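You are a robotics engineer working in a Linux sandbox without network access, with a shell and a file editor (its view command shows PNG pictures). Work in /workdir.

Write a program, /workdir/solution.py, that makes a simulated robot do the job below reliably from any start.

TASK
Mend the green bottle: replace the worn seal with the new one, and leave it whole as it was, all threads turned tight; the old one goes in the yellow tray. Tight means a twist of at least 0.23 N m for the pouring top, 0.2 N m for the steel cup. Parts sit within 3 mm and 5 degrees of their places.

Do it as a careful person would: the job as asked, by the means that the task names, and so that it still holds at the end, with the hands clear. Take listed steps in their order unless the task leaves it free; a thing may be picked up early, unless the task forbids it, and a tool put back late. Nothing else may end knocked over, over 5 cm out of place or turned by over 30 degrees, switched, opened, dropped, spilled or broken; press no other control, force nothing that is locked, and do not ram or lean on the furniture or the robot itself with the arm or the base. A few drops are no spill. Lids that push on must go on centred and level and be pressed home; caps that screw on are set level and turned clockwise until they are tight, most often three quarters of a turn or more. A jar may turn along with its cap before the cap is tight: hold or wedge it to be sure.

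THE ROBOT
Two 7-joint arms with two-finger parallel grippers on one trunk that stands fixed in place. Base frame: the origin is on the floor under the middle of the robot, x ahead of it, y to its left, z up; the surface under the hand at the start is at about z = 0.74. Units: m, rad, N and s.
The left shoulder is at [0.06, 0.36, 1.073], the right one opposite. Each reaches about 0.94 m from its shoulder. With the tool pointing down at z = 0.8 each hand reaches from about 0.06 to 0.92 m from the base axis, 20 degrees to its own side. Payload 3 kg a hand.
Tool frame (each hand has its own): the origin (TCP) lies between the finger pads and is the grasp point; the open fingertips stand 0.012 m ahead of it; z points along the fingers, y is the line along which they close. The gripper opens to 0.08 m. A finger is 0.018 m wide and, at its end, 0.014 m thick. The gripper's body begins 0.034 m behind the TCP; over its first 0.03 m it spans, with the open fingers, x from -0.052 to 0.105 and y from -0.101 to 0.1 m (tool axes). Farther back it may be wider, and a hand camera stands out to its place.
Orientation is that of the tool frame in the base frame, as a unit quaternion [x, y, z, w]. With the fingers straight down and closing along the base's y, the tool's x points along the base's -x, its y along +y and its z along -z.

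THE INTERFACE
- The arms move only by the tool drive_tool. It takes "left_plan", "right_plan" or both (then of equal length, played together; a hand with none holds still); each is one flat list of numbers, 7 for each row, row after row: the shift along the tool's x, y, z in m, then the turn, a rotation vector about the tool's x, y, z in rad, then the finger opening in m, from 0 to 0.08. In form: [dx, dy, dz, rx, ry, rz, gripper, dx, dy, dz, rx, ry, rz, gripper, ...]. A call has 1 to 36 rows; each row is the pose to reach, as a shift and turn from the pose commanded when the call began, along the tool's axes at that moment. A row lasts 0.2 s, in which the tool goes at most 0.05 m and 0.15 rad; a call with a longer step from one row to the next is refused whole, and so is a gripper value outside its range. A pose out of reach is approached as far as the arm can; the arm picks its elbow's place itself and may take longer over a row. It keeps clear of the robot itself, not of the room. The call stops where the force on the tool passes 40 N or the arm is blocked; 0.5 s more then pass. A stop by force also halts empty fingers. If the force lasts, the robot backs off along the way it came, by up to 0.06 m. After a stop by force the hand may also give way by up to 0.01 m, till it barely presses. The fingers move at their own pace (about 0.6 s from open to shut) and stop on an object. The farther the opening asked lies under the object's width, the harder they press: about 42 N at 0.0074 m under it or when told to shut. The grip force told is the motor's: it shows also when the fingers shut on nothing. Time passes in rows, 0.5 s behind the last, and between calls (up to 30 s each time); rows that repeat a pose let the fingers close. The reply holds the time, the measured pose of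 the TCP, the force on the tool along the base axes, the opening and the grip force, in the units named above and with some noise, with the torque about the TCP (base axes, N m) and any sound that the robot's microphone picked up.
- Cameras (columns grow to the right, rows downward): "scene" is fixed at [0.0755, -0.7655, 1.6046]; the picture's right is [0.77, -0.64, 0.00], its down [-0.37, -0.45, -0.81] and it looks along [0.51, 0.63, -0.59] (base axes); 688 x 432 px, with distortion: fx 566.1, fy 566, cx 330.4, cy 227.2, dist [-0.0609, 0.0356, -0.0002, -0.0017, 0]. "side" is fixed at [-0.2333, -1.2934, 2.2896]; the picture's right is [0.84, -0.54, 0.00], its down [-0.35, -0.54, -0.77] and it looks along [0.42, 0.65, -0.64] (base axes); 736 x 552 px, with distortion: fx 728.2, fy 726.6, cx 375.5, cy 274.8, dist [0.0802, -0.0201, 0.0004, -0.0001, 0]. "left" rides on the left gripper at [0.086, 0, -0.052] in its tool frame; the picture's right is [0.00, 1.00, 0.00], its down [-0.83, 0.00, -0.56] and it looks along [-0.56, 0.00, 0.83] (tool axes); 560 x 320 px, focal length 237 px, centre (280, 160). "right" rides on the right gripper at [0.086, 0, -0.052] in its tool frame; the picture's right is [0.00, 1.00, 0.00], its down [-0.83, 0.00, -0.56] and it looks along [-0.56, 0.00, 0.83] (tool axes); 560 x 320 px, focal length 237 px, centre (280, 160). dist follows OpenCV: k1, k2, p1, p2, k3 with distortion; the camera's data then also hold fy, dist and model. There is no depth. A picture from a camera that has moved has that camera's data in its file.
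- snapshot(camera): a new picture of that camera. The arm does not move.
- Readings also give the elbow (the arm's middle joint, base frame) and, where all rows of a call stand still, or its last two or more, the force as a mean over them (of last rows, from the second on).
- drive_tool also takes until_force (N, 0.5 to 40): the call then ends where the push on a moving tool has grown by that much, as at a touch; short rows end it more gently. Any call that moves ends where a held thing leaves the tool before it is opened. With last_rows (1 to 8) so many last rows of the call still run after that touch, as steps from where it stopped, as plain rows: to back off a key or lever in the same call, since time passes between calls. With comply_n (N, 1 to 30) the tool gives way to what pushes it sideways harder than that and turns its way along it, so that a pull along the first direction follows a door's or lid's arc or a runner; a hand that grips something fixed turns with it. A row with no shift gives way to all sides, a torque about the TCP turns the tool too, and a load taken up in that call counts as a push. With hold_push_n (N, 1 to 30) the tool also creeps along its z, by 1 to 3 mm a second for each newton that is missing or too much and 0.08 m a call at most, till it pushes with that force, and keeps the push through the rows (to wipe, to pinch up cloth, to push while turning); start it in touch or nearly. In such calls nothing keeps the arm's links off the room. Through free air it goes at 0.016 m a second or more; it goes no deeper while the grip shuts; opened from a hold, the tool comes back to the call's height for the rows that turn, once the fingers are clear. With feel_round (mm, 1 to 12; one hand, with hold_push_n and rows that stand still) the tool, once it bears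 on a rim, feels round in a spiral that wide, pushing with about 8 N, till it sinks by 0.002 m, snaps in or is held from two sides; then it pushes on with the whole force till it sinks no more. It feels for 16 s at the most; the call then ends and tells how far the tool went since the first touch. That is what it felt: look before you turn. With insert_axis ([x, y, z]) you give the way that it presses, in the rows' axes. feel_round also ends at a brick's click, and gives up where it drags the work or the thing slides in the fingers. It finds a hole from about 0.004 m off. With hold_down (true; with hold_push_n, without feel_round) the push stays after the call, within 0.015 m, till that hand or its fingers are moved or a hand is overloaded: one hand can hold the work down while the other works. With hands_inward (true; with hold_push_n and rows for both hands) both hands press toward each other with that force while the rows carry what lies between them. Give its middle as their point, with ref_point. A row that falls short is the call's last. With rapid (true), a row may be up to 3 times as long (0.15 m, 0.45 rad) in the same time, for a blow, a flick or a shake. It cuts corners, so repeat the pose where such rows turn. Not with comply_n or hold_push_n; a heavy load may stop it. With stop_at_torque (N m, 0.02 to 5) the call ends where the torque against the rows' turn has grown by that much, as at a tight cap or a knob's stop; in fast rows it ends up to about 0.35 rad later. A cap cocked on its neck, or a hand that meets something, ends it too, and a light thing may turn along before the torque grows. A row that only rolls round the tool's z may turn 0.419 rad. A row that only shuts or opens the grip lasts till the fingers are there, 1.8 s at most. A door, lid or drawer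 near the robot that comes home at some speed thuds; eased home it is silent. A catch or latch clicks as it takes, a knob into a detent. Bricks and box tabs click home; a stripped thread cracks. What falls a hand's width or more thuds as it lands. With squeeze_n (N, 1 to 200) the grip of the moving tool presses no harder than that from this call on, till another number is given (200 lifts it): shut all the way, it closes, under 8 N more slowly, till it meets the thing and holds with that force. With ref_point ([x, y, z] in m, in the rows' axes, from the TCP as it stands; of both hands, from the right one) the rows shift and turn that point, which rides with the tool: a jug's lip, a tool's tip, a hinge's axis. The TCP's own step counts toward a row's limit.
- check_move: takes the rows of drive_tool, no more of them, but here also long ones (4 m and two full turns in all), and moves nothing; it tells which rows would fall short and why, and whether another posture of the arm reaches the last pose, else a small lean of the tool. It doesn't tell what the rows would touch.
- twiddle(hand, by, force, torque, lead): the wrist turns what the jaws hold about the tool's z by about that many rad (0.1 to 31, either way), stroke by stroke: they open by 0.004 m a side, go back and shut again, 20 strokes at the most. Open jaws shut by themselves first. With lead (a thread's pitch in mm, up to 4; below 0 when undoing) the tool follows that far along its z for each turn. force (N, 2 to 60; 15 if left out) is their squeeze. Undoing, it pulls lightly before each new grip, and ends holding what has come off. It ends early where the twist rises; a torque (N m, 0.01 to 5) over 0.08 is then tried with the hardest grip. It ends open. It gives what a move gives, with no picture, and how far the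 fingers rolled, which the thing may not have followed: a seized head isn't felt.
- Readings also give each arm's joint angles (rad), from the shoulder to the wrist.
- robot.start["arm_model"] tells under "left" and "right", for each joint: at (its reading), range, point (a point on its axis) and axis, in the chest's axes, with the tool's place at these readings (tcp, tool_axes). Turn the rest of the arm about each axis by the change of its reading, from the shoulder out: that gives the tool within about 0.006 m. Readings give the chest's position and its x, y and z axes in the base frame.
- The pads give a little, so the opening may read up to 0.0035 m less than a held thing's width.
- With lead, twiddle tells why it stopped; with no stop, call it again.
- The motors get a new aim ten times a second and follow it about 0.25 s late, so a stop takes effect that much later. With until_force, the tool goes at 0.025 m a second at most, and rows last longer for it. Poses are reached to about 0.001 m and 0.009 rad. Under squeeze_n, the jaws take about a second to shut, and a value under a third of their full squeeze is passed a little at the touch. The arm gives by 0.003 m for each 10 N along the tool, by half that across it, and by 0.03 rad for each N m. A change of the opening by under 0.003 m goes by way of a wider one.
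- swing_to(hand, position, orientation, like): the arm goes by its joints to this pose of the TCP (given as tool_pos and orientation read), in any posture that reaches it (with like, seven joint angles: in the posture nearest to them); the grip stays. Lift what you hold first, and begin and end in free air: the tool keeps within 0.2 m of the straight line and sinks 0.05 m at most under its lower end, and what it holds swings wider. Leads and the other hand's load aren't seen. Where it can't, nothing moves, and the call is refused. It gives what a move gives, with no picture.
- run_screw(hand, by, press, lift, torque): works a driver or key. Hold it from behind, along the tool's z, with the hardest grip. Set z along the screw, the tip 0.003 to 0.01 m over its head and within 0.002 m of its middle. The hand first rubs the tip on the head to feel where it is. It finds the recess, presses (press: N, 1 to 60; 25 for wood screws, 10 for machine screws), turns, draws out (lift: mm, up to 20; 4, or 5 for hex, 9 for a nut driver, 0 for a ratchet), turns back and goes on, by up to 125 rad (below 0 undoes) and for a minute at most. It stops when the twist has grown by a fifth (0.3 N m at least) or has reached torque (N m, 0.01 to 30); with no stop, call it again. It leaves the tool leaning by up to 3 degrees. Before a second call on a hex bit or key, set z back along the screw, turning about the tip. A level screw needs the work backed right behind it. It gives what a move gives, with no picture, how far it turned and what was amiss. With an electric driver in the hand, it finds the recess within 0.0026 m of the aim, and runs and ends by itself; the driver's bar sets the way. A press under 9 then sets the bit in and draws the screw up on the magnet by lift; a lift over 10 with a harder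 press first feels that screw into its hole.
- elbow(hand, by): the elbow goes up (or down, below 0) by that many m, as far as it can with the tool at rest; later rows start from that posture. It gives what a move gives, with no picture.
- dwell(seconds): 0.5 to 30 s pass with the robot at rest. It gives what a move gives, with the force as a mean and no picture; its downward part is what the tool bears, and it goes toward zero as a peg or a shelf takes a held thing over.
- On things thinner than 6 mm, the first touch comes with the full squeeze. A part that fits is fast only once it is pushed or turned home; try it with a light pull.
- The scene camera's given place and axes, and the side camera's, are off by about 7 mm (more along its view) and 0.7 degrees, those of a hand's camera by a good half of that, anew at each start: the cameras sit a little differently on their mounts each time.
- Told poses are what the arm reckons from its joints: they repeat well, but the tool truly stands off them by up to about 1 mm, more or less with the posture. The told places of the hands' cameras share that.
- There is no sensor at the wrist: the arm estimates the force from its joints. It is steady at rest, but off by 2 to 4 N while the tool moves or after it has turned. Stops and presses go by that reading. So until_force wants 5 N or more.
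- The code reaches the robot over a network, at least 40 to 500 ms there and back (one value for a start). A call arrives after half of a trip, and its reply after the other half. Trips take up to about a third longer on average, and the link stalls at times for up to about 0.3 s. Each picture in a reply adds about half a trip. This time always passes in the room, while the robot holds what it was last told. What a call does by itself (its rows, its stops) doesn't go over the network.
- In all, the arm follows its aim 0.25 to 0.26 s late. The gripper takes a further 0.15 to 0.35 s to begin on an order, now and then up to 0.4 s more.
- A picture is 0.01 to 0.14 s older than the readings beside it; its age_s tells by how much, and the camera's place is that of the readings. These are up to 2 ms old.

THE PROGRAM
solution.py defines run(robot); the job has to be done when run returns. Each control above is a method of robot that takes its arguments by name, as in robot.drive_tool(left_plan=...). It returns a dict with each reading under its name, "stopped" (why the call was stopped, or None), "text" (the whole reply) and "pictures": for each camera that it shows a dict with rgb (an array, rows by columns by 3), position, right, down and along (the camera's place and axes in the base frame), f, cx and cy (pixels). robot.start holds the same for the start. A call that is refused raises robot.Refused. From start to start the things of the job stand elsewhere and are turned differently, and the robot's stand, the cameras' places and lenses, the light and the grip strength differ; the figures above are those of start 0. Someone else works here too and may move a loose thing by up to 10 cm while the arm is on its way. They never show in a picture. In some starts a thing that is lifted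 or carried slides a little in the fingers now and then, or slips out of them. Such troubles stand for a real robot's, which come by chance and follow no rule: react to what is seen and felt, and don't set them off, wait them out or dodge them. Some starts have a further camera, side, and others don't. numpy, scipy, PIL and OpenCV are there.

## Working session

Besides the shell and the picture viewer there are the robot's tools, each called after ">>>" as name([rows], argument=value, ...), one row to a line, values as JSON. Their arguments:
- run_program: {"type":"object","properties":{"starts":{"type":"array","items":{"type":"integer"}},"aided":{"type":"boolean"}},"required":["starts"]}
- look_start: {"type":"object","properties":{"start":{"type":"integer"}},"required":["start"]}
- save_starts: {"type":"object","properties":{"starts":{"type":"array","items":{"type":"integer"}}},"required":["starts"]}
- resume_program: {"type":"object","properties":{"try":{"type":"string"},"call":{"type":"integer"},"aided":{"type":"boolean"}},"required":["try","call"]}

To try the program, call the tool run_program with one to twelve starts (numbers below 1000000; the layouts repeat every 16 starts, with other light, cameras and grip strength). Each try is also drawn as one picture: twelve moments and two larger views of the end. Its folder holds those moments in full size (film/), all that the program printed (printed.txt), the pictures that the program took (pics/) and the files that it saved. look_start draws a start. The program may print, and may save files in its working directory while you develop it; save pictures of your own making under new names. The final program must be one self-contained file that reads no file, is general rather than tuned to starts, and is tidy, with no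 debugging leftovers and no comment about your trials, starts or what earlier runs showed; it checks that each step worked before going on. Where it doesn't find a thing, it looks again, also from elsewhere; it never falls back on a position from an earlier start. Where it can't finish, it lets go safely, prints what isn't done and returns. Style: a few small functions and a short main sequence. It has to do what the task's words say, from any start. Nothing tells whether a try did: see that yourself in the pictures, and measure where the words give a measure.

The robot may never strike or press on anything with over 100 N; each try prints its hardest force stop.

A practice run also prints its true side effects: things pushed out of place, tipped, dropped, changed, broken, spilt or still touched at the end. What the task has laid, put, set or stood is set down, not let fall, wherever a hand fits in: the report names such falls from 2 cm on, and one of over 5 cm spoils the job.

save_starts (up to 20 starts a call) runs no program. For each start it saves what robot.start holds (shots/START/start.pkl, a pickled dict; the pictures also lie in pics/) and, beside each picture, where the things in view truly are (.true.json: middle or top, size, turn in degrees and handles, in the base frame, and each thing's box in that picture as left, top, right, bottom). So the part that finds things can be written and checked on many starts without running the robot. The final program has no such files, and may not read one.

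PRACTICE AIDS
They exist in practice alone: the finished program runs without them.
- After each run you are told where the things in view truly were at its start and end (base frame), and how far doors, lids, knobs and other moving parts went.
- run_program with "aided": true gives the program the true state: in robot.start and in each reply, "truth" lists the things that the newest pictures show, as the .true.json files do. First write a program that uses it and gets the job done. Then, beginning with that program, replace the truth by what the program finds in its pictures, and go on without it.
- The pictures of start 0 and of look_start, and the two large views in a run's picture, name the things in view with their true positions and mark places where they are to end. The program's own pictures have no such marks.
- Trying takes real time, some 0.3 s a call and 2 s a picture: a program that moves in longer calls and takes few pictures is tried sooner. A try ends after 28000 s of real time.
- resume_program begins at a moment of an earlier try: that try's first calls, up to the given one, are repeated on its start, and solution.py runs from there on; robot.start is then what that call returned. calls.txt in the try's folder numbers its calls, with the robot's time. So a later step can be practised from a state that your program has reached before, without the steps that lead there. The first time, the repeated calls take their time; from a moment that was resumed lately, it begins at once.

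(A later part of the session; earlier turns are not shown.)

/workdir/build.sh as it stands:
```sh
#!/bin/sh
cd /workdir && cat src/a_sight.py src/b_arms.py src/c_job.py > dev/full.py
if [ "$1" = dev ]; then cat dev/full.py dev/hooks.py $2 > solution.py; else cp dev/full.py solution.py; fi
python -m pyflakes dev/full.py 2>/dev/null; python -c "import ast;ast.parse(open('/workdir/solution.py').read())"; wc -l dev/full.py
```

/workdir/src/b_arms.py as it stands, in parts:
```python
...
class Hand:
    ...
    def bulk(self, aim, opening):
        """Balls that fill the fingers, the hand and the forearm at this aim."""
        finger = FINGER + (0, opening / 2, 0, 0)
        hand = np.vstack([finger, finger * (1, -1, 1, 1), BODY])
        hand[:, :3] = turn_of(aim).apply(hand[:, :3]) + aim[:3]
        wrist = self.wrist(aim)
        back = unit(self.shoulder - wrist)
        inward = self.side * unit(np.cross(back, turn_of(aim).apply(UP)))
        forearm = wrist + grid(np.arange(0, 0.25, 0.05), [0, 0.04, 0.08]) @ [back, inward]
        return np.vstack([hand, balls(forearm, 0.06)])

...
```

```bash
cd /workdir && sed -i 's/\[0, 0.04, 0.08\]) @ \[back, inward\]/[0, 0.04, 0.085]) @ [back, inward]/; s/balls(forearm, 0.06)/balls(forearm, 0.052)/' src/b_arms.py && ./build.sh dev && OMP_NUM_THREADS=1 python dev/t_plan.py
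```

```text
939 dev/full.py
0 bottle [0.6   0.135] seal [ 0.7  -0.12] | left 0.70 [ 10. -42.] | right 0.24 [ 0. 41.] | az 81 (38) slide [0. 0.] | tray 0.72 [  0. -42.] 4731 5.9 0.1
1 bottle [ 0.56  -0.155] seal [ 0.75  -0.245] | left inf None | right 0.65 [ 0. 44.] | az 60 (38) slide [0. 0.] | tray 0.81 [  0. -22.] 5225 4.8 0.2
2 bottle [0.715 0.1  ] seal [0.84  0.015] | left inf None | right 4.10 [-30. 211.] | az 73 (38) slide [0. 0.] | tray 0.73 [  0. -29.] 3725 7.0 0.1
3 bottle [ 0.68  -0.125] seal [ 0.695 -0.395] | left inf None | right 0.30 [ 0. 77.] | az 59 (38) slide [-0.02  0.02] | tray 0.84 [  0. -28.] 4672 5.5 0.1
4 bottle [ 0.565 -0.085] seal [ 0.685 -0.125] | left 2.48 [-30.  62.] | right 1.10 [ 10. 131.] | az 67 (38) slide [0. 0.] | tray 1.12 [  0. -66.] 4828 5.9 0.8
5 bottle [ 0.65 -0.04] seal [ 0.715 -0.31 ] | left inf None | right 0.58 [  0. -51.] | az 66 (38) slide [0. 0.] | tray 0.95 [ 0. -7.] 4641 5.0 0.1
7 bottle [0.74  0.055] seal [ 0.585 -0.05 ] | left 0.15 [  0. -88.] | right 0.13 [ 0. 81.] | az 69 (38) slide [0. 0.] | tray 0.92 [  0. -34.] 4834 5.1 0.1
8 bottle [0.77  0.065] seal [ 0.795 -0.195] | left inf None | right 0.34 [ 0. 18.] | az 69 (38) slide [-0.01  0.  ] | tray 0.91 [  0. -33.] 4317 6.2 0.2
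10 bottle [0.59 0.07] seal [0.74 0.02] | left 0.95 [  0. -47.] | right 1.99 [-10. -56.] | az 77 (38) slide [0. 0.] | tray 0.83 [  0. -50.] 4637 5.1 0.5
11 bottle [ 0.645 -0.07 ] seal [0.78 0.  ] | left inf None | right 2.72 [-38. 137.] | az 64 (38) slide [0. 0.] | tray 0.73 [  0. -70.] 4286 6.2 0.5
12 bottle [0.735 0.09 ] seal [ 0.705 -0.165] | left 0.92 [ 18. -74.] | right 0.11 [ 0. 67.] | az 72 (38) slide [0. 0.] | tray 0.84 [  0. -30.] 4252 7.0 0.1
13 bottle [0.705 0.015] seal [ 0.75  -0.115] | left 2.30 [ 18. -40.] | right 0.62 [  0. -20.] | az 68 (38) slide [0. 0.] | tray 0.83 [  0. -26.] 5117 8.0 0.6
```

>>> run_program(starts=[33,35,38,39,40,41,42,43,44,45,46,34], aided=true)

```text
start 33: the program ran to its end; ended at 530 s after 322 calls; force stops 0; side effects: none; picture: runs/016_start33/film.png
truly, at the start (base frame, m): vacuum bottle middle [0.563, -0.157, 0.808], turned -46.0 degrees; new seal middle [0.75, -0.247, 0.745], turned -149.0 degrees; steel cup middle [0.563, -0.157, 0.881], turned -46.0 degrees; scrap tray top [0.644, -0.007, 0.744], turned -146.0 degrees; yellow tray middle [0.644, -0.007, 0.751], turned -146.0 degrees; seal card middle [0.635, -0.3, 0.743], turned -83.0 degrees
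truly, at the end (base frame, m): vacuum bottle middle [0.561, -0.156, 0.808], turned -42.0 degrees; new seal middle [0.562, -0.156, 0.86], turned -175.0 degrees; steel cup middle [0.561, -0.156, 0.881], turned 4.0 degrees; worn seal middle [0.643, -0.007, 0.749], turned 57.0 degrees; scrap tray top [0.644, -0.007, 0.744], turned -146.0 degrees; seal card middle [0.635, -0.3, 0.743], turned -83.0 degrees; yellow tray middle [0.644, -0.007, 0.751], turned -146.0 degrees; leaflet middle [0.915, -0.12, 0.873], turned -90.0 degrees
.7405 yaw -42.0
 384.3     screw False wound 551 Tz -0.12 -0.53 F [-0.5  2.4  0.1] true z 0.8670 yaw 176.0 tilt 0 bottle z 0.7405 yaw -42.0
 391.0     screw False wound 661 Tz -0.09 -0.52 F [ 0.3 -0.7 -1.2] true z 0.8660 yaw 66.0 tilt 1 bottle z 0.7405 yaw -42.0
 419.3     nip 0.43 [-1, -1, -1, -1, -1, -1, -1, -1, -1, -3, 1, -2, -3, -3, -2, 6, 12, 10, 12, 13] wound 740 Tz -0.13 -0.42 F [ 0.8  0.6 -1.2] true z 0.8650 yaw -3.0 tilt 0 bottle z 0.7405 yaw -42.0
The pouring top bears a twist of 0.43 N m.
 424.0     measure pouring top [ 0.562  -0.1557  0.8647] like 0.98 err [ 0.   0.3 -0.3] tilt 0.0/0
 424.0 STEP put_on ['steel cup'] cpu 19
 428.4     measure pouring top [ 0.5623 -0.1555  0.865 ] like 0.97 err [ 0.3  0.5 -0. ] tilt 0.0/0
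 428.4     best_grip left steel cup [0.4398 0.0099] cost 0.20 lean,yaw [0.0, -93.0]
 434.3     measure steel cup [0.4397 0.0102 0.7397] like 0.97 err [-0.3  1.2  0.2] tilt 0.5/0
 437.2     measure steel cup [0.4397 0.01   0.7396] like 1.00 err [-0.3  1.   0.1] tilt 0.7/0
 442.4     grip left steel cup True w 0.0596 f 24.9
 443.8       ++ in hand steel cup [-0.4  0.9 33.7] tilt 0 at [0.4393 0.0095 0.8142]
 447.8     see_load steel cup hang 34.4 tilt 0.7 err [ 0.   0.9 -0.7] tilt 0.7/0
 455.1     lower steel cup off [-0.4 -0.1  0. ] F [-1.3  0.8  4.8] true [ 0.562  -0.156   0.8615] tilt 0 to bottle [0. 0.]
 458.8     screw False wound 110 Tz -0.07 -0.40 F [-0.3  3.3  4.4] true z 0.8605 yaw -105.0 tilt 0 bottle z 0.7405 yaw -42.0
 465.9     screw False wound 220 Tz 0.15 -0.37 F [ 0.2  0.9 -1. ] true z 0.8595 yaw 145.0 tilt 0 bottle z 0.7405 yaw -42.0
 472.6     screw False wound 330 Tz 0.13 -0.36 F [-1.   2.3 -0.7] true z 0.8585 yaw 36.0 tilt 0 bottle z 0.7405 yaw -42.0
 479.2     screw False wound 440 Tz -0.04 -0.42 F [ 1.6 -0.9 -0.6] true z 0.8575 yaw -74.0 tilt 0 bottle z 0.7405 yaw -42.0
 485.6     screw False wound 550 Tz 0.05 -0.62 F [-0.9  0.2  0.4] true z 0.8565 yaw 175.0 tilt 1 bottle z 0.7405 yaw -42.0
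 492.8     screw False wound 660 Tz -0.06 -0.33 F [-0.6 -0.6  0.9] true z 0.8555 yaw 65.0 tilt 0 bottle z 0.7405 yaw -42.0
 516.0     nip 0.59 [3, 0, 0, 3, 3, 0, 3, 3, 3, 3, 7, 9, 10, 12, 12, 18] wound 723 Tz -0.01 -0.37 F [-0.3  0.7  0.3] true z 0.8555 yaw 4.0 tilt 0 bottle z 0.7405 yaw -42.0
The steel cup bears a twist of 0.59 N m.
 520.2     measure steel cup [ 0.5628 -0.1549  0.8563] like 0.36 err [0.8 1.1 0.8] tilt 0.0/0
The bottle is mended.
 520.2 STEP stand_clear [] cpu 21
 525.4     slide_bottle [ 0.5622 -0.1538]

start 35: the program ran to its end; ended at 500 s after 353 calls; force stops 0; side effects: none; picture: runs/016_start35/film.png
truly, at the start (base frame, m): vacuum bottle middle [0.677, -0.126, 0.808], turned -80.0 degrees; new seal middle [0.695, -0.391, 0.745], turned -71.0 degrees; steel cup middle [0.677, -0.126, 0.881], turned -80.0 degrees; scrap tray top [0.685, 0.09, 0.744], turned -87.0 degrees; yellow tray middle [0.685, 0.09, 0.751], turned -87.0 degrees; seal card middle [0.716, -0.275, 0.743], turned -74.0 degrees; leaflet middle [0.913, -0.017, 0.873], turned -95.0 degrees; red baby t-shirt middle [0.773, 0.367, 0.76], its own corners (two of the hem, then the upper outer ends) [[0.729, 0.388, 0.741], [0.761, 0.385, 0.742], [0.711, 0.398, 0.743], [0.804, 0.313, 0.741]], the middle of its top edge [0.78, 0.436, 0.742], 28% lying open
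truly, at the end (base frame, m): vacuum bottle middle [0.675, -0.125, 0.808], turned -89.0 degrees; new seal middle [0.676, -0.124, 0.86], turned -67.0 degrees; steel cup middle [0.675, -0.125, 0.881], turned -49.0 degrees; worn seal middle [0.684, 0.09, 0.749], turned 5.0 degrees; scrap tray top [0.686, 0.09, 0.744], turned -87.0 degrees; seal card middle [0.716, -0.275, 0.743], turned -74.0 degrees; leaflet middle [0.913, -0.017, 0.873], turned -95.0 degrees; yellow tray middle [0.686, 0.09, 0.751], turned -87.0 degrees
80.5     measure pouring top [ 0.6659 -0.1042  0.8645] like 0.98 err [-0.1 -0.2 -0.5] tilt 0.0/0
 380.5 STEP put_on ['steel cup'] cpu 20
 384.1     measure pouring top [ 0.6661 -0.1039  0.8648] like 0.96 err [ 0.1  0.1 -0.2] tilt 0.0/0
 384.1     best_grip left steel cup [0.4398 0.0096] cost 0.14 lean,yaw [0.0, -78.0]
 389.5     measure steel cup [0.4393 0.0098 0.7394] like 0.99 err [-0.7  0.8 -0.1] tilt 0.5/0
 391.8     measure steel cup [0.4396 0.0096 0.7396] like 1.00 err [-0.4  0.6  0.1] tilt 0.3/0
 396.6     grip left steel cup True w 0.0597 f 25.4
 397.8       ++ in hand steel cup [ 0.2  0.7 33.4] tilt 0 at [0.4396 0.0096 0.8139]
 401.6     see_load steel cup hang 33.6 tilt 0.5 err [-0.4  0.  -0.2] tilt 0.5/1
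 408.3     lower steel cup off [-0.2 -0.2  0.2] F [-1.1 -1.1  3.7] true [ 0.666  -0.104   0.8615] tilt 0 to bottle [0. 0.]
 409.4       >> left ['stopped in row 3 (left hand): the torque grew by the amount asked'] F [-0.9  0.3  1.7] p [ 0.6664 -0.1039  0.8946]
 409.4     screw True wound 9 Tz -0.16 0.19 F [-0.9  0.3  1.7] true z 0.8615 yaw -55.0 tilt 0 bottle z 0.7405 yaw -88.0
 438.2     nip 0.21 [3, 3, 2, -1, 1, 6, 1, 1, 1, 3, 1, 3, 2, -1, -1, 2, 3, 3, 2, 0, 3, 0, 3, 1, 1, 1, 0, 1] wound 120 Tz 0.06 -0.18 F [-2.8  0.3  1.5] true z 0.8605 yaw -167.0 tilt 0 bottle z 0.7405 yaw -88.0
 442.9     screw False wound 230 Tz 0.06 0.24 F [-1.2  1.3  0.9] true z 0.8595 yaw 83.0 tilt 0 bottle z 0.7405 yaw -88.0
 448.8     screw False wound 341 Tz 0.13 -0.22 F [-1.9  0.2  1.1] true z 0.8585 yaw -27.0 tilt 0 bottle z 0.7405 yaw -88.0
 454.8     screw False wound 451 Tz 0.03 -0.08 F [ 2.7 -0.3  1.2] true z 0.8575 yaw -137.0 tilt 0 bottle z 0.7405 yaw -88.0
 460.7     screw False wound 561 Tz 0.08 -0.11 F [-0.8 -0.1  2.3] true z 0.8565 yaw 112.0 tilt 0 bottle z 0.7405 yaw -88.0
 467.5     screw False wound 671 Tz 0.27 0.02 F [-1.3  0.  -0.4] true z 0.8555 yaw 2.0 tilt 0 bottle z 0.7405 yaw -89.0
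 486.1     nip 0.53 [0, 3, 2, 3, 0, 3, 4, 3, 9, 9, 10, 9, 9, 15] wound 726 Tz 0.13 -0.09 F [-1.5  2.  -0.1] true z 0.8555 yaw -49.0 tilt 0 bottle z 0.7405 yaw -88.0
The steel cup bears a twist of 0.53 N m.
 489.7     measure steel cup [ 0.6664 -0.1037  0.8552] like 0.36 err [-0.6  0.3 -0.3] tilt 0.0/0
The bottle is mended.
 489.7 STEP stand_clear [] cpu 22
 496.0       ** moved new seal [0.667, -0.103, 0.86] -> [0.676, -0.124, 0.86] tilt 0
 496.0       ** moved steel cup [0.667, -0.104, 0.881] -> [0.676, -0.124, 0.881] tilt 0
 496.0     slide_bottle [ 0.6749 -0.1244]

start 38: the program ran to its end; ended at 596 s after 353 calls; force stops 0; side effects: none; picture: runs/016_start38/film.png
truly, at the start (base frame, m): vacuum bottle middle [0.754, -0.048, 0.808], turned -107.0 degrees; new seal middle [0.822, -0.195, 0.745], turned -106.0 degrees; steel cup middle [0.754, -0.048, 0.881], turned -107.0 degrees; scrap tray top [0.756, 0.123, 0.744], turned -93.0 degrees; yellow tray middle [0.756, 0.123, 0.751], turned -93.0 degrees
truly, at the end (base frame, m): vacuum bottle middle [0.754, -0.046, 0.808], turned -106.0 degrees; new seal middle [0.755, -0.047, 0.86], turned -71.0 degrees; steel cup middle [0.754, -0.046, 0.881], turned -131.0 degrees; worn seal middle [0.756, 0.123, 0.749], turned -27.0 degrees; scrap tray top [0.756, 0.123, 0.744], turned -93.0 degrees; seal card middle [0.786, -0.283, 0.743], turned -99.0 degrees; leaflet middle [0.973, -0.029, 0.873], turned -89.0 degrees; yellow tray middle [0.756, 0.123, 0.751], turned -93.0 degrees
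d 658 Tz 0.31 -0.32 F [ 5.5 -0.5 -0.8] true z 0.8660 yaw 5.0 tilt 1 bottle z 0.7405 yaw -106.0
 470.9     nip 0.49 [1, 1, 0, 0, -2, -1, 0, -2, -2, -2, -2, -2, -2, -2, -2, 0, 7, 6, 8, 7, 15] wound 741 Tz 0.28 -0.33 F [0.5 0.1 1.5] true z 0.8650 yaw -65.0 tilt 1 bottle z 0.7405 yaw -107.0
The pouring top bears a twist of 0.49 N m.
 475.8     measure pouring top [ 0.7159 -0.03    0.8648] like 0.93 err [-0.1 -1.  -0.2] tilt 0.0/1
 475.8 STEP put_on ['steel cup'] cpu 19
 480.4     measure pouring top [ 0.7158 -0.0302  0.8649] like 0.91 err [-0.2 -1.2 -0.1] tilt 0.0/1
 480.4     best_grip left steel cup [0.4299 0.2297] cost 0.28 lean,yaw [0.0, -24.0]
 488.2     measure steel cup [0.4295 0.2296 0.74  ] like 0.97 err [-0.5 -0.4  0.5] tilt 0.4/0
 491.2     measure steel cup [0.4297 0.2296 0.7399] like 0.98 err [-0.3 -0.4  0.4] tilt 0.3/0
 496.6     grip left steel cup True w 0.0597 f 22.8
 498.0       ++ in hand steel cup [ 0.5  0.2 33.4] tilt 0 at [0.4293 0.2295 0.8139]
 502.9     see_load steel cup hang 33.7 tilt 0.2 err [-0.9 -0.3 -0.4] tilt 0.2/1
 510.2     lower steel cup off [0.2 0.3 0.2] F [1.1 1.9 4.3] true [ 0.716  -0.029   0.8615] tilt 0 to bottle [0. 0.]
 515.2     screw False wound 110 Tz 0.17 -0.37 F [-5.3  0.3  5.4] true z 0.8605 yaw 121.0 tilt 0 bottle z 0.7405 yaw -107.0
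 523.0     screw False wound 220 Tz 0.32 -0.42 F [-1.2  3.5  3.3] true z 0.8595 yaw 11.0 tilt 1 bottle z 0.7405 yaw -107.0
 530.2     screw False wound 330 Tz 0.24 -0.24 F [-2.7  4.2  0.8] true z 0.8585 yaw -99.0 tilt 1 bottle z 0.7405 yaw -107.0
 538.8     screw False wound 440 Tz 0.42 -0.44 F [-5.4  2.  -0.3] true z 0.8585 yaw 151.0 tilt 1 bottle z 0.7405 yaw -107.0
 546.9     screw False wound 550 Tz 0.31 -0.38 F [-5.3  3.4  2.6] true z 0.8575 yaw 41.0 tilt 1 bottle z 0.7405 yaw -107.0
 554.9     screw False wound 661 Tz 0.38 -0.32 F [-6.8  3.9  2.6] true z 0.8565 yaw -70.0 tilt 1 bottle z 0.7405 yaw -107.0
 578.6     nip 0.54 [1, 1, 2, 2, 1, 3, 2, 1, 4, 6, 5, 9, 8, 11, 13, 16] wound 723 Tz 0.26 -0.26 F [-0.5  0.4 -0.6] true z 0.8555 yaw -131.0 tilt 0 bottle z 0.7405 yaw -106.0
The steel cup bears a twist of 0.54 N m.
 582.9     measure steel cup [ 0.717  -0.0282  0.8557] like 0.35 err [ 0.  -0.2  0.2] tilt 0.0/0
The bottle is mended.
 582.9 STEP stand_clear [] cpu 21
 591.1       ** moved new seal [0.717, -0.029, 0.86] -> [0.757, -0.048, 0.86] tilt 0
 591.1       ** moved steel cup [0.717, -0.028, 0.881] -> [0.756, -0.047, 0.881] tilt 0
 591.1     slide_bottle [ 0.7562 -0.047 ]

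start 39: the program ran to its end; ended at 778 s after 458 calls; force stops 0; side effects: none; picture: runs/016_start39/film.png
truly, at the start (base frame, m): vacuum bottle middle [0.741, 0.053, 0.808], turned -50.0 degrees; new seal middle [0.583, -0.045, 0.745], turned -92.0 degrees; steel cup middle [0.741, 0.053, 0.881], turned -50.0 degrees; scrap tray top [0.662, 0.213, 0.744], turned -84.0 degrees; yellow tray middle [0.662, 0.213, 0.751], turned -84.0 degrees; seal card middle [0.67, -0.161, 0.743], turned -116.0 degrees
truly, at the end (base frame, m): vacuum bottle middle [0.741, 0.051, 0.808], turned -55.0 degrees; new seal middle [0.741, 0.05, 0.86], turned -105.0 degrees; steel cup middle [0.741, 0.051, 0.881], turned -1.0 degrees; worn seal middle [0.663, 0.212, 0.749], turned 23.0 degrees; scrap tray top [0.663, 0.212, 0.744], turned -84.0 degrees; leaflet middle [0.909, 0.06, 0.873], turned -86.0 degrees; seal card middle [0.67, -0.161, 0.743], turned -116.0 degrees; yellow tray middle [0.663, 0.212, 0.751], turned -84.0 degrees; red baby t-shirt middle [0.723, 0.517, 0.76], its own corners (two of the hem, then the upper outer ends) [[0.679, 0.538, 0.741], [0.711, 0.534, 0.742], [0.661, 0.547, 0.743], [0.754, 0.463, 0.741]], the middle of its top edge [0.731, 0.586, 0.742], 28% lying open
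 634.8     grip left steel cup True w 0.0592 f 24.0
 637.0       ++ in hand steel cup [-0.4  0.5 74.6] tilt 0 at [0.4396 0.2199 0.8141]
 637.0       >> left ['stopped in row 3 (left hand): the held thing left the tool'] F [ 1.4  0.5 -0.7] p [0.4396 0.2199 0.8141]
Trying again: the left hand was stopped: stopped in row 3 (left hand): the held thing left the tool; the commanded pose is now the measured one.
 658.7     spot steel cup [0.44 0.22] score 0.76 err [0.  0.  0.5] tilt 0.0/0
 658.7     find_tray [0.663  0.2134] true [0.663, 0.212, 0.744]
 667.3     measure pouring top [0.7408 0.0517 0.8654] like 0.97 err [-0.2 -0.3  0.4] tilt 0.0/0
 667.3     best_grip left steel cup [0.44 0.22] cost 0.31 lean,yaw [0.0, -25.0]
 674.9     measure steel cup [0.4397 0.22   0.7402] like 0.84 err [-0.3 -0.   0.7] tilt 0.3/0
 678.0     measure steel cup [0.4397 0.2198 0.7401] like 0.91 err [-0.3 -0.2  0.6] tilt 0.1/0
 683.7     grip left steel cup True w 0.0586 f 23.5
 685.1       ++ in hand steel cup [ 0.5 -0.1 33.8] tilt 0 at [0.4395 0.2197 0.8143]
 690.5     see_load steel cup hang 34.0 tilt 0.5 err [ 0.1 -0.1 -0.3] tilt 0.5/0
 698.0       >> left ['stopped in row 23 (left hand): FORCE'] F [ 0.1 -0.9  1.6] p [0.7409 0.051  0.8953]
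 698.0     lower steel cup off [-0.4 -0.5  0.3] F [ 0.1 -0.9  1.6] true [0.741  0.052  0.8615] tilt 0 to bottle [0. 1.]
 701.8     screw False wound 110 Tz -0.06 0.22 F [-4.   0.8 -1.5] true z 0.8605 yaw -110.0 tilt 0 bottle z 0.7405 yaw -55.0
 708.8     screw False wound 220 Tz 0.01 0.00 F [-0.4  1.1  0.3] true z 0.8595 yaw 140.0 tilt 0 bottle z 0.7405 yaw -55.0
 716.1     screw False wound 330 Tz 0.11 0.09 F [-3.  -0.4  1.1] true z 0.8585 yaw 30.0 tilt 0 bottle z 0.7405 yaw -55.0
 723.4     screw False wound 440 Tz 0.17 -0.03 F [0.1 0.5 2.1] true z 0.8575 yaw -80.0 tilt 0 bottle z 0.7405 yaw -55.0
 730.4     screw False wound 551 Tz 0.06 0.00 F [-2.1 -0.2  1.4] true z 0.8565 yaw 170.0 tilt 0 bottle z 0.7405 yaw -55.0
 737.4     screw False wound 661 Tz 0.02 -0.02 F [-3.  -0.6  4.4] true z 0.8555 yaw 60.0 tilt 0 bottle z 0.7405 yaw -55.0
 763.0     nip 0.85 [3, 2, 2, 2, 2, 5, 2, 4, 5, 5, 9, 10, 12, 13, 14, 15, 12, 26] wound 732 Tz 0.16 0.00 F [-1.3  1.3  2.3] true z 0.8555 yaw -1.0 tilt 0 bottle z 0.7405 yaw -55.0
The steel cup bears a twist of 0.85 N m.
 767.8     measure steel cup [0.741  0.0519 0.8559] like 0.24 err [ 0.  -0.1  0.4] tilt 0.0/0
The bottle is mended.
 767.8 STEP stand_clear [] cpu 28
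 772.8     slide_bottle [0.741  0.0534]

start 40: the program ran to its end; ended at 554 s after 361 calls; force stops 0; side effects: none; picture: runs/016_start40/film.png
truly, at the start (base frame, m): vacuum bottle middle [0.77, 0.064, 0.808], turned -51.0 degrees; new seal middle [0.788, -0.198, 0.751], turned -151.0 degrees; steel cup middle [0.77, 0.064, 0.881], turned -51.0 degrees; scrap tray top [0.771, 0.193, 0.744], turned -90.0 degrees; seal card middle [0.751, -0.2, 0.743], turned -111.0 degrees
truly, at the end (base frame, m): vacuum bottle middle [0.765, 0.066, 0.808], turned -56.0 degrees; new seal middle [0.764, 0.065, 0.86], turned -148.0 degrees; steel cup middle [0.765, 0.066, 0.881], turned -3.0 degrees; worn seal middle [0.77, 0.192, 0.749], turned 25.0 degrees; scrap tray top [0.771, 0.193, 0.744], turned -90.0 degrees; leaflet middle [0.968, -0.084, 0.873], turned -96.0 degrees; yellow tray middle [0.771, 0.193, 0.751], turned -90.0 degrees; seal card middle [0.75, -0.199, 0.743], turned -110.0 degrees
ure pouring top [0.7632 0.0646 0.8657] like 0.96 err [0.2 0.6 0.7] tilt 0.0/1
 450.1 STEP put_on ['steel cup'] cpu 22
 453.7     measure pouring top [0.7631 0.0649 0.8658] like 0.95 err [0.1 0.9 0.8] tilt 0.0/1
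 453.7     best_grip left steel cup [0.4405 0.3395] cost 0.11 lean,yaw [0.0, -53.0]
 460.1     measure steel cup [0.4407 0.3386 0.7401] like 0.85 err [ 0.7 -0.4  0.6] tilt 0.6/0
 462.4     measure steel cup [0.4412 0.3387 0.74  ] like 0.91 err [ 1.2 -0.3  0.5] tilt 0.5/0
 467.4     grip left steel cup True w 0.0586 f 26.8
 468.6       ++ in hand steel cup [ 0.3 -0.1 34.6] tilt 0 at [0.4404 0.3387 0.8141]
 473.3     see_load steel cup hang 34.2 tilt 0.7 err [-0.8 -0.2  0.1] tilt 0.7/0
 480.2       >> left ['stopped in row 23 (left hand): FORCE'] F [ 0.2 -1.6  1.6] p [0.7633 0.0638 0.8959]
 480.2     lower steel cup off [-0.5 -0.6  0.7] F [ 0.2 -1.6  1.6] true [0.763  0.064  0.8615] tilt 1 to bottle [1. 1.]
 485.8     screw False wound 110 Tz 0.00 -0.19 F [-0.2  0.5 -1.4] true z 0.8605 yaw -111.0 tilt 1 bottle z 0.7405 yaw -55.0
 491.7     screw False wound 220 Tz 0.00 -0.20 F [ 1.2 -0.4  0.7] true z 0.8595 yaw 139.0 tilt 0 bottle z 0.7405 yaw -55.0
 497.9     screw False wound 330 Tz -0.24 -0.17 F [-0.4 -2.5  0.7] true z 0.8585 yaw 29.0 tilt 1 bottle z 0.7405 yaw -55.0
 504.0     screw False wound 440 Tz -0.10 -0.13 F [ 3.8 -1.1  2. ] true z 0.8575 yaw -81.0 tilt 0 bottle z 0.7405 yaw -55.0
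 511.9     screw False wound 550 Tz 0.21 -0.26 F [ 0.  -1.2  0.1] true z 0.8565 yaw 169.0 tilt 1 bottle z 0.7405 yaw -55.0
 519.1     screw False wound 660 Tz -0.06 -0.03 F [ 1.7 -0.2  2.1] true z 0.8555 yaw 58.0 tilt 0 bottle z 0.7405 yaw -55.0
 539.1     nip 0.45 [-1, -2, -2, 1, -2, -1, -3, 1, -1, 3, 5, 5, 7, 10, 9, 14] wound 724 Tz -0.09 -0.10 F [-0.2 -0.1  0.8] true z 0.8555 yaw -2.0 tilt 1 bottle z 0.7405 yaw -55.0
The steel cup bears a twist of 0.45 N m.
 543.2     measure steel cup [0.7633 0.0647 0.8561] like 0.33 err [0.3 0.7 0.6] tilt 0.0/1
The bottle is mended.
 543.2 STEP stand_clear [] cpu 24
 549.2       ** moved new seal [0.762, 0.063, 0.86] -> [0.771, 0.064, 0.86] tilt 1
 549.2       ** moved steel cup [0.763, 0.064, 0.881] -> [0.771, 0.065, 0.881] tilt 1
 549.2     slide_bottle [0.7719 0.0656]
 550.4       ** moved vacuum bottle [0.771, 0.064, 0.809] -> [0.765, 0.066, 0.808] tilt 0
 550.4       ** moved new seal [0.771, 0.064, 0.86] -> [0.764, 0.065, 0.86] tilt 0
 550.4       ** moved steel cup [0.771, 0.065, 0.881] -> [0.765, 0.066, 0.881] tilt 0

start 41: the program ran to its end; ended at 487 s after 323 calls; force stops 0; side effects: none; picture: runs/016_start41/film.png
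truly, at the start (base frame, m): vacuum bottle middle [0.613, -0.037, 0.808], turned -108.0 degrees; new seal middle [0.829, -0.088, 0.745], turned -86.0 degrees; steel cup middle [0.613, -0.037, 0.881], turned -108.0 degrees; scrap tray top [0.779, 0.209, 0.744], turned -121.0 degrees; seal card middle [0.736, -0.151, 0.743], turned -90.0 degrees; yellow tray middle [0.779, 0.209, 0.751], turned -121.0 degrees
truly, at the end (base frame, m): vacuum bottle middle [0.611, -0.037, 0.808], turned -101.0 degrees; new seal middle [0.611, -0.037, 0.86], turned -24.0 degrees; steel cup middle [0.611, -0.037, 0.881], turned -59.0 degrees; worn seal middle [0.779, 0.21, 0.749], turned -51.0 degrees; scrap tray top [0.779, 0.209, 0.744], turned -121.0 degrees; seal card middle [0.736, -0.151, 0.743], turned -90.0 degrees; yellow tray middle [0.779, 0.209, 0.751], turned -121.0 degrees; leaflet middle [0.984, 0.02, 0.873], turned -93.0 degrees
.0 tilt 0 bottle z 0.7405 yaw -101.0
 356.6     screw False wound 551 Tz 0.22 -0.09 F [-1.9  2.6  0.1] true z 0.8670 yaw 127.0 tilt 0 bottle z 0.7405 yaw -101.0
 362.8     screw False wound 661 Tz 0.09 -0.22 F [-5.7  4.2  1.3] true z 0.8660 yaw 18.0 tilt 1 bottle z 0.7405 yaw -101.0
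 385.4     nip 0.40 [2, 0, 0, 0, 1, 0, 0, 2, 0, 0, 2, 0, 0, 0, 0, 6, 6, 12] wound 732 Tz -0.01 -0.32 F [-1.9  2.   0.8] true z 0.8650 yaw -49.0 tilt 0 bottle z 0.7405 yaw -101.0
The pouring top bears a twist of 0.40 N m.
 389.4     measure pouring top [ 0.6109 -0.0373  0.8651] like 0.98 err [-0.1 -0.3  0.1] tilt 0.0/0
 389.4 STEP put_on ['steel cup'] cpu 18
 393.2     measure pouring top [ 0.611  -0.0372  0.8653] like 0.98 err [ 0.  -0.2  0.3] tilt 0.0/0
 393.2     best_grip left steel cup [0.4397 0.2402] cost 0.18 lean,yaw [0.0, -68.0]
 399.2     measure steel cup [0.4402 0.24   0.74  ] like 0.99 err [ 0.2 -0.   0.5] tilt 0.3/0
 401.7     measure steel cup [0.4402 0.24   0.7399] like 0.99 err [ 0.2 -0.   0.4] tilt 0.1/0
 406.6     grip left steel cup True w 0.0597 f 23.0
 407.9       ++ in hand steel cup [-0.6 -0.6 33.3] tilt 0 at [0.4403 0.2396 0.8138]
 412.4     see_load steel cup hang 34.3 tilt 0.7 err [-0.1  0.4 -0.6] tilt 0.7/0
 419.2     lower steel cup off [-0.2  0.2 -0.4] F [1.6 0.2 3.1] true [ 0.611  -0.038   0.8615] tilt 0 to bottle [ 0. -1.]
 422.8     screw False wound 110 Tz 0.22 -0.33 F [-3.6  3.2  5.3] true z 0.8605 yaw -168.0 tilt 0 bottle z 0.7405 yaw -101.0
 429.7     screw False wound 220 Tz 0.12 -0.25 F [-1.6  3.7  2.3] true z 0.8595 yaw 82.0 tilt 0 bottle z 0.7405 yaw -101.0
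 435.9     screw False wound 331 Tz 0.12 -0.21 F [-0.2  4.2  0.1] true z 0.8585 yaw -28.0 tilt 0 bottle z 0.7405 yaw -101.0
 443.1     screw False wound 440 Tz 0.12 -0.37 F [-1.1  4.4  1.6] true z 0.8575 yaw -138.0 tilt 0 bottle z 0.7405 yaw -101.0
 449.4     screw False wound 551 Tz 0.12 -0.37 F [1.  3.5 2.8] true z 0.8565 yaw 113.0 tilt 0 bottle z 0.7405 yaw -101.0
 456.1     screw False wound 661 Tz 0.29 -0.39 F [-1.9  4.4  3.3] true z 0.8555 yaw 2.0 tilt 0 bottle z 0.7405 yaw -101.0
 474.7     nip 0.67 [1, 2, 0, 0, 0, 0, 0, 2, 2, 5, 7, 8, 9, 10, 10, 21] wound 724 Tz 0.21 -0.27 F [-2.3  3.   3. ] true z 0.8555 yaw -59.0 tilt 0 bottle z 0.7405 yaw -101.0
The steel cup bears a twist of 0.67 N m.
 478.4     measure steel cup [ 0.6113 -0.0371  0.8558] like 0.37 err [0.3 0.9 0.3] tilt 0.0/0
The bottle is mended.
 478.4 STEP stand_clear [] cpu 20
 483.1     slide_bottle [ 0.6112 -0.0363]

start 42: the program ran to its end; ended at 563 s after 370 calls; force stops 0; side effects: none; picture: runs/016_start42/film.png
truly, at the start (base frame, m): vacuum bottle middle [0.591, 0.067, 0.808], turned -123.0 degrees; new seal middle [0.736, 0.017, 0.745], turned -147.0 degrees; steel cup middle [0.591, 0.067, 0.881], turned -123.0 degrees; scrap tray top [0.662, 0.198, 0.744], turned -100.0 degrees; seal card middle [0.696, -0.199, 0.743], turned -90.0 degrees; yellow tray middle [0.662, 0.198, 0.751], turned -100.0 degrees; red baby t-shirt middle [0.723, 0.467, 0.76], its own corners (two of the hem, then the upper outer ends) [[0.679, 0.488, 0.741], [0.711, 0.485, 0.742], [0.661, 0.498, 0.743], [0.754, 0.413, 0.741]], the middle of its top edge [0.73, 0.536, 0.742], 28% lying open
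truly, at the end (base frame, m): vacuum bottle middle [0.597, 0.052, 0.808], turned -118.0 degrees; new seal middle [0.597, 0.052, 0.86], turned 148.0 degrees; steel cup middle [0.597, 0.052, 0.881], turned -72.0 degrees; worn seal middle [0.661, 0.198, 0.749], turned -59.0 degrees; scrap tray top [0.662, 0.199, 0.744], turned -100.0 degrees; yellow tray middle [0.662, 0.199, 0.751], turned -100.0 degrees; seal card middle [0.696, -0.199, 0.743], turned -90.0 degrees; leaflet middle [0.894, -0.06, 0.873], turned -92.0 degrees; red baby t-shirt middle [0.723, 0.467, 0.76], its own corners (two of the hem, then the upper outer ends) [[0.679, 0.488, 0.741], [0.711, 0.485, 0.742], [0.661, 0.498, 0.743], [0.754, 0.413, 0.741]], the middle of its top edge [0.73, 0.536, 0.742], 28% lying open
.0]
 459.2     measure steel cup [0.4301 0.4048 0.7397] like 0.97 err [ 0.1 -0.2  0.2] tilt 0.6/0
 461.5     measure steel cup [0.4302 0.4048 0.7396] like 0.97 err [ 0.2 -0.2  0.1] tilt 0.7/0
 466.3     grip left steel cup True w 0.0586 f 23.9
 467.4       ++ in hand steel cup [ 1.   0.6 33.7] tilt 0 at [0.4304 0.4048 0.8142]
 472.0     see_load steel cup hang 33.9 tilt 0.7 err [-0.1 -0.7 -0.2] tilt 0.7/1
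 478.6       >> left ['stopped in row 23 (left hand): FORCE'] F [-0.6 -2.1  2.2] p [0.5921 0.0661 0.8976]
 478.6     lower steel cup off [-0.4 -0.8  2.7] F [-0.6 -2.1  2.2] true [0.592  0.067  0.8635] tilt 1 to bottle [1. 3.]
 495.9       ++ in hand steel cup [ 1.6  0.6 33.4] tilt 2 at [0.593  0.0651 0.8959]
 495.9       >> left ['the left tool went since the first touch: [0.0009, -0.0009, -0.0016]'] F [-0.6  1.7  7.3] p [0.593  0.0651 0.8959]
 499.5     screw False wound 109 Tz 0.00 -0.14 F [-2.6  1.   9.3] true z 0.8615 yaw -170.0 tilt 3 bottle z 0.7415 yaw -109.0
 506.2     screw False wound 219 Tz 0.19 -0.05 F [ 4.2 -0.3  2.3] true z 0.8605 yaw 78.0 tilt 2 bottle z 0.7415 yaw -108.0
 513.0     screw False wound 329 Tz 0.19 0.03 F [2.3 0.6 2.5] true z 0.8595 yaw -34.0 tilt 3 bottle z 0.7415 yaw -108.0
 519.3     screw False wound 439 Tz 0.10 -0.06 F [ 2.  -1.6  2.6] true z 0.8585 yaw -146.0 tilt 3 bottle z 0.7415 yaw -109.0
 525.3     screw False wound 550 Tz 0.17 0.16 F [ 2.7 -1.5  4.3] true z 0.8575 yaw 102.0 tilt 2 bottle z 0.7415 yaw -108.0
 532.6     screw False wound 660 Tz 0.36 -0.07 F [ 2.9 -0.6  1.6] true z 0.8565 yaw -11.0 tilt 3 bottle z 0.7415 yaw -109.0
 550.5     nip 0.64 [1, 0, 0, 0, 2, 0, 2, 6, 5, 7, 9, 9, 11, 20] wound 715 Tz 0.15 -0.05 F [1.2 0.6 0. ] true z 0.8565 yaw -63.0 tilt 3 bottle z 0.7415 yaw -109.0
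The steel cup bears a twist of 0.64 N m.
 554.2     measure steel cup [0.5924 0.0687 0.8575] like 0.34 err [0.4 1.7 1. ] tilt 0.0/3
The bottle is mended.
 554.2 STEP stand_clear [] cpu 23
 559.1     slide_bottle [0.5924 0.0679]
 560.4       ** moved vacuum bottle [0.591, 0.063, 0.81] -> [0.6, 0.06, 0.81] tilt 3
 560.4       ** moved new seal [0.592, 0.066, 0.861] -> [0.602, 0.063, 0.861] tilt 3
 560.4       ** moved steel cup [0.592, 0.067, 0.882] -> [0.602, 0.063, 0.882] tilt 3
 561.9       ** moved vacuum bottle [0.6, 0.06, 0.81] -> [0.597, 0.052, 0.808] tilt 0
 561.9       ** moved new seal [0.602, 0.063, 0.861] -> [0.597, 0.052, 0.86] tilt 0
 561.9       ** moved steel cup [0.602, 0.063, 0.882] -> [0.597, 0.052, 0.881] tilt 0

start 43: the program ran to its end; ended at 603 s after 326 calls; force stops 0; side effects: none; picture: runs/016_start43/film.png
truly, at the start (base frame, m): vacuum bottle middle [0.644, -0.071, 0.808], turned -95.0 degrees; new seal middle [0.78, -0.001, 0.745], turned -176.0 degrees; steel cup middle [0.644, -0.071, 0.881], turned -95.0 degrees; scrap tray top [0.695, 0.124, 0.744], turned -125.0 degrees; yellow tray middle [0.695, 0.124, 0.751], turned -125.0 degrees; seal card middle [0.699, -0.229, 0.743], turned -92.0 degrees; red baby t-shirt middle [0.773, 0.417, 0.76], its own corners (two of the hem, then the upper outer ends) [[0.729, 0.438, 0.741], [0.761, 0.435, 0.742], [0.711, 0.448, 0.743], [0.804, 0.363, 0.741]], the middle of its top edge [0.78, 0.486, 0.742], 28% lying open
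truly, at the end (base frame, m): vacuum bottle middle [0.644, -0.07, 0.808], turned -104.0 degrees; new seal middle [0.644, -0.071, 0.86], turned 77.0 degrees; steel cup middle [0.644, -0.07, 0.881], turned -53.0 degrees; worn seal middle [0.694, 0.124, 0.749], turned -50.0 degrees; scrap tray top [0.695, 0.124, 0.744], turned -125.0 degrees; seal card middle [0.699, -0.229, 0.743], turned -92.0 degrees; yellow tray middle [0.695, 0.124, 0.751], turned -125.0 degrees; leaflet middle [0.923, 0.002, 0.873], turned -90.0 degrees
Tz -0.03 0.93 F [-2.6  0.   1.5] true z 0.8660 yaw 30.0 tilt 0 bottle z 0.7405 yaw -95.0
 470.0     nip 0.59 [-2, 0, 2, 0, -1, 0, 2, 2, -1, -1, 0, 1, 0, 1, 2, 5, 11, 11, 11, 17] wound 740 Tz -0.06 0.53 F [-1.3  0.2  2.5] true z 0.8650 yaw -40.0 tilt 0 bottle z 0.7405 yaw -97.0
The pouring top bears a twist of 0.59 N m.
 475.2     measure pouring top [ 0.6425 -0.0683  0.8642] like 0.91 err [-0.5 -0.3 -0.8] tilt 0.0/0
 475.2 STEP put_on ['steel cup'] cpu 20
 480.5     measure pouring top [ 0.6426 -0.0682  0.8639] like 0.92 err [-0.4 -0.2 -1.1] tilt 0.0/0
 480.5     best_grip left steel cup [0.4403 0.2293] cost 0.10 lean,yaw [0.0, -69.0]
 487.8     measure steel cup [0.4401 0.2295 0.7397] like 0.98 err [-0.9  0.5  0.2] tilt 0.5/0
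 491.5     measure steel cup [0.4405 0.2289 0.7395] like 0.99 err [-0.5 -0.1  0. ] tilt 0.6/0
 497.6     grip left steel cup True w 0.0593 f 22.8
 499.2       ++ in hand steel cup [-0.1  0.2 34.6] tilt 0 at [0.4406 0.2292 0.8141]
 504.9     see_load steel cup hang 34.3 tilt 0.8 err [-0.9  0.3 -0.6] tilt 0.8/1
 512.9     lower steel cup off [-0.1  0.4  0.2] F [-1.5  2.1  5.1] true [ 0.643  -0.068   0.8615] tilt 0 to bottle [0. 0.]
 516.8     screw False wound 109 Tz -0.10 0.71 F [-2.9  2.6  7.3] true z 0.8605 yaw -154.0 tilt 0 bottle z 0.7405 yaw -98.0
 525.1     screw False wound 219 Tz -0.08 0.67 F [-3.9  4.1  1.1] true z 0.8595 yaw 96.0 tilt 0 bottle z 0.7405 yaw -97.0
 533.2     screw False wound 329 Tz -0.21 0.72 F [-0.3  3.7  1.3] true z 0.8585 yaw -14.0 tilt 0 bottle z 0.7405 yaw -97.0
 541.7     screw False wound 440 Tz -0.29 0.54 F [-1.9  3.5  2.5] true z 0.8575 yaw -124.0 tilt 0 bottle z 0.7405 yaw -98.0
 549.2     screw False wound 550 Tz 0.02 0.63 F [-1.5  2.2  1. ] true z 0.8565 yaw 126.0 tilt 0 bottle z 0.7405 yaw -98.0
 556.8     screw False wound 660 Tz -0.16 0.70 F [-1.3  1.2  2.5] true z 0.8555 yaw 16.0 tilt 0 bottle z 0.7405 yaw -97.0
 585.5     nip 0.69 [0, 0, 1, 0, 0, 3, 0, 1, 0, 3, 3, 6, 8, 9, 9, 9, 10, 10, 21] wound 735 Tz -0.18 0.52 F [-0.6  1.1  1.2] true z 0.8555 yaw -53.0 tilt 0 bottle z 0.7405 yaw -104.0
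The steel cup bears a twist of 0.69 N m.
 590.5     measure steel cup [ 0.6438 -0.0643  0.8558] like 0.37 err [-0.2  0.7  0.3] tilt 0.0/0
The bottle is mended.
 590.5 STEP stand_clear [] cpu 22
 597.5       ** moved steel cup [0.644, -0.065, 0.881] -> [0.644, -0.07, 0.881] tilt 0
 597.5       ++ in hand bottle [-59.1  -0.1  11.5] tilt 0 at [ 0.6414 -0.0759  0.8004]
 597.5     slide_bottle [ 0.6435 -0.0689]

start 44: the program ran to its end; ended at 494 s after 322 calls; force stops 0; side effects: none; picture: runs/016_start44/film.png
truly, at the start (base frame, m): vacuum bottle middle [0.735, 0.092, 0.808], turned -163.0 degrees; new seal middle [0.702, -0.164, 0.751], turned 79.0 degrees; steel cup middle [0.735, 0.092, 0.881], turned -163.0 degrees; scrap tray top [0.766, 0.234, 0.744], turned -88.0 degrees; seal card middle [0.74, -0.174, 0.743], turned -61.0 degrees; yellow tray middle [0.766, 0.234, 0.751], turned -88.0 degrees
truly, at the end (base frame, m): vacuum bottle middle [0.732, 0.092, 0.808], turned -164.0 degrees; new seal middle [0.732, 0.091, 0.86], turned 46.0 degrees; steel cup middle [0.732, 0.092, 0.881], turned -115.0 degrees; worn seal middle [0.766, 0.235, 0.749], turned -86.0 degrees; scrap tray top [0.766, 0.234, 0.744], turned -88.0 degrees; seal card middle [0.741, -0.174, 0.743], turned -61.0 degrees; yellow tray middle [0.766, 0.234, 0.751], turned -88.0 degrees; leaflet middle [0.99, 0.042, 0.873], turned -95.0 degrees
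70 yaw 166.0 tilt 0 bottle z 0.7405 yaw -164.0
 359.4     screw False wound 551 Tz -0.08 -0.30 F [-1.3  0.3  0.3] true z 0.8670 yaw 56.0 tilt 0 bottle z 0.7405 yaw -164.0
 365.7     screw False wound 662 Tz -0.07 -0.46 F [-0.3  3.7  4.5] true z 0.8660 yaw -55.0 tilt 0 bottle z 0.7405 yaw -164.0
 388.4     nip 0.68 [3, 3, 3, 3, 3, 3, 3, 3, 3, 3, 3, 4, 3, 1, 4, 10, 14, 14, 11, 21] wound 740 Tz -0.20 -0.30 F [1.4 1.2 1.7] true z 0.8650 yaw -122.0 tilt 0 bottle z 0.7405 yaw -164.0
The pouring top bears a twist of 0.68 N m.
 392.8     measure pouring top [0.733  0.0922 0.8652] like 0.98 err [0.  0.2 0.2] tilt 0.0/0
 392.8 STEP put_on ['steel cup'] cpu 19
 396.7     measure pouring top [0.733  0.0922 0.8652] like 0.98 err [0.  0.2 0.2] tilt 0.0/0
 396.7     best_grip left steel cup [0.4597 0.3697] cost 0.10 lean,yaw [0.0, -49.0]
 402.8     measure steel cup [0.46   0.3699 0.7406] like 0.84 err [-0.  -0.1  1.1] tilt 0.3/0
 405.3     measure steel cup [0.4602 0.3695 0.7402] like 0.87 err [ 0.2 -0.5  0.7] tilt 0.5/0
 410.6     grip left steel cup True w 0.0592 f 21.1
 411.9       ++ in hand steel cup [ 0.8  0.3 33.2] tilt 0 at [0.4603 0.3693 0.8137]
 416.7     see_load steel cup hang 33.6 tilt 0.5 err [-0.3  0.8 -0. ] tilt 0.5/0
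 423.6     lower steel cup off [ 0.3 -0.3  0.5] F [-2.3  0.7  3.7] true [0.733  0.092  0.8615] tilt 0 to bottle [0. 0.]
 427.2     screw False wound 110 Tz 0.02 -0.19 F [-2.2  2.1  6.9] true z 0.8605 yaw 137.0 tilt 1 bottle z 0.7405 yaw -164.0
 434.7     screw False wound 221 Tz 0.05 -0.33 F [-1.1  0.3  2.3] true z 0.8595 yaw 27.0 tilt 1 bottle z 0.7405 yaw -164.0
 441.7     screw False wound 331 Tz 0.13 -0.36 F [-3.  -0.3  4.2] true z 0.8585 yaw -83.0 tilt 1 bottle z 0.7405 yaw -164.0
 448.0     screw False wound 441 Tz -0.07 -0.25 F [ 4.9 -2.8  2.9] true z 0.8575 yaw 166.0 tilt 0 bottle z 0.7405 yaw -164.0
 454.4     screw False wound 551 Tz -0.04 -0.28 F [2.4 2.  0.9] true z 0.8565 yaw 56.0 tilt 0 bottle z 0.7405 yaw -164.0
 461.4     screw False wound 661 Tz -0.09 -0.26 F [2.  0.4 1.4] true z 0.8555 yaw -54.0 tilt 0 bottle z 0.7405 yaw -164.0
 481.1     nip 0.54 [2, 1, 2, 1, 1, 2, 2, 2, 3, 6, 6, 6, 10, 13, 13, 17] wound 724 Tz -0.07 -0.34 F [3.5 0.1 0.1] true z 0.8555 yaw -115.0 tilt 0 bottle z 0.7405 yaw -164.0
The steel cup bears a twist of 0.54 N m.
 484.9     measure steel cup [0.7332 0.0925 0.8559] like 0.35 err [0.2 0.5 0.4] tilt 0.0/0
The bottle is mended.
 484.9 STEP stand_clear [] cpu 21
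 489.4     slide_bottle [0.7335 0.0936]

start 45: the program ran to its end; ended at 649 s after 336 calls; force stops 0; side effects: none; picture: runs/016_start45/film.png
truly, at the start (base frame, m): vacuum bottle middle [0.706, 0.011, 0.808], turned -30.0 degrees; new seal middle [0.749, -0.117, 0.745], turned 86.0 degrees; steel cup middle [0.706, 0.011, 0.881], turned -30.0 degrees; scrap tray top [0.626, 0.137, 0.744], turned -81.0 degrees; yellow tray middle [0.626, 0.137, 0.751], turned -81.0 degrees; seal card middle [0.632, -0.259, 0.743], turned -95.0 degrees; red baby t-shirt middle [0.723, 0.417, 0.76], its own corners (two of the hem, then the upper outer ends) [[0.679, 0.438, 0.741], [0.711, 0.435, 0.742], [0.661, 0.448, 0.743], [0.754, 0.363, 0.741]], the middle of its top edge [0.73, 0.486, 0.742], 28% lying open
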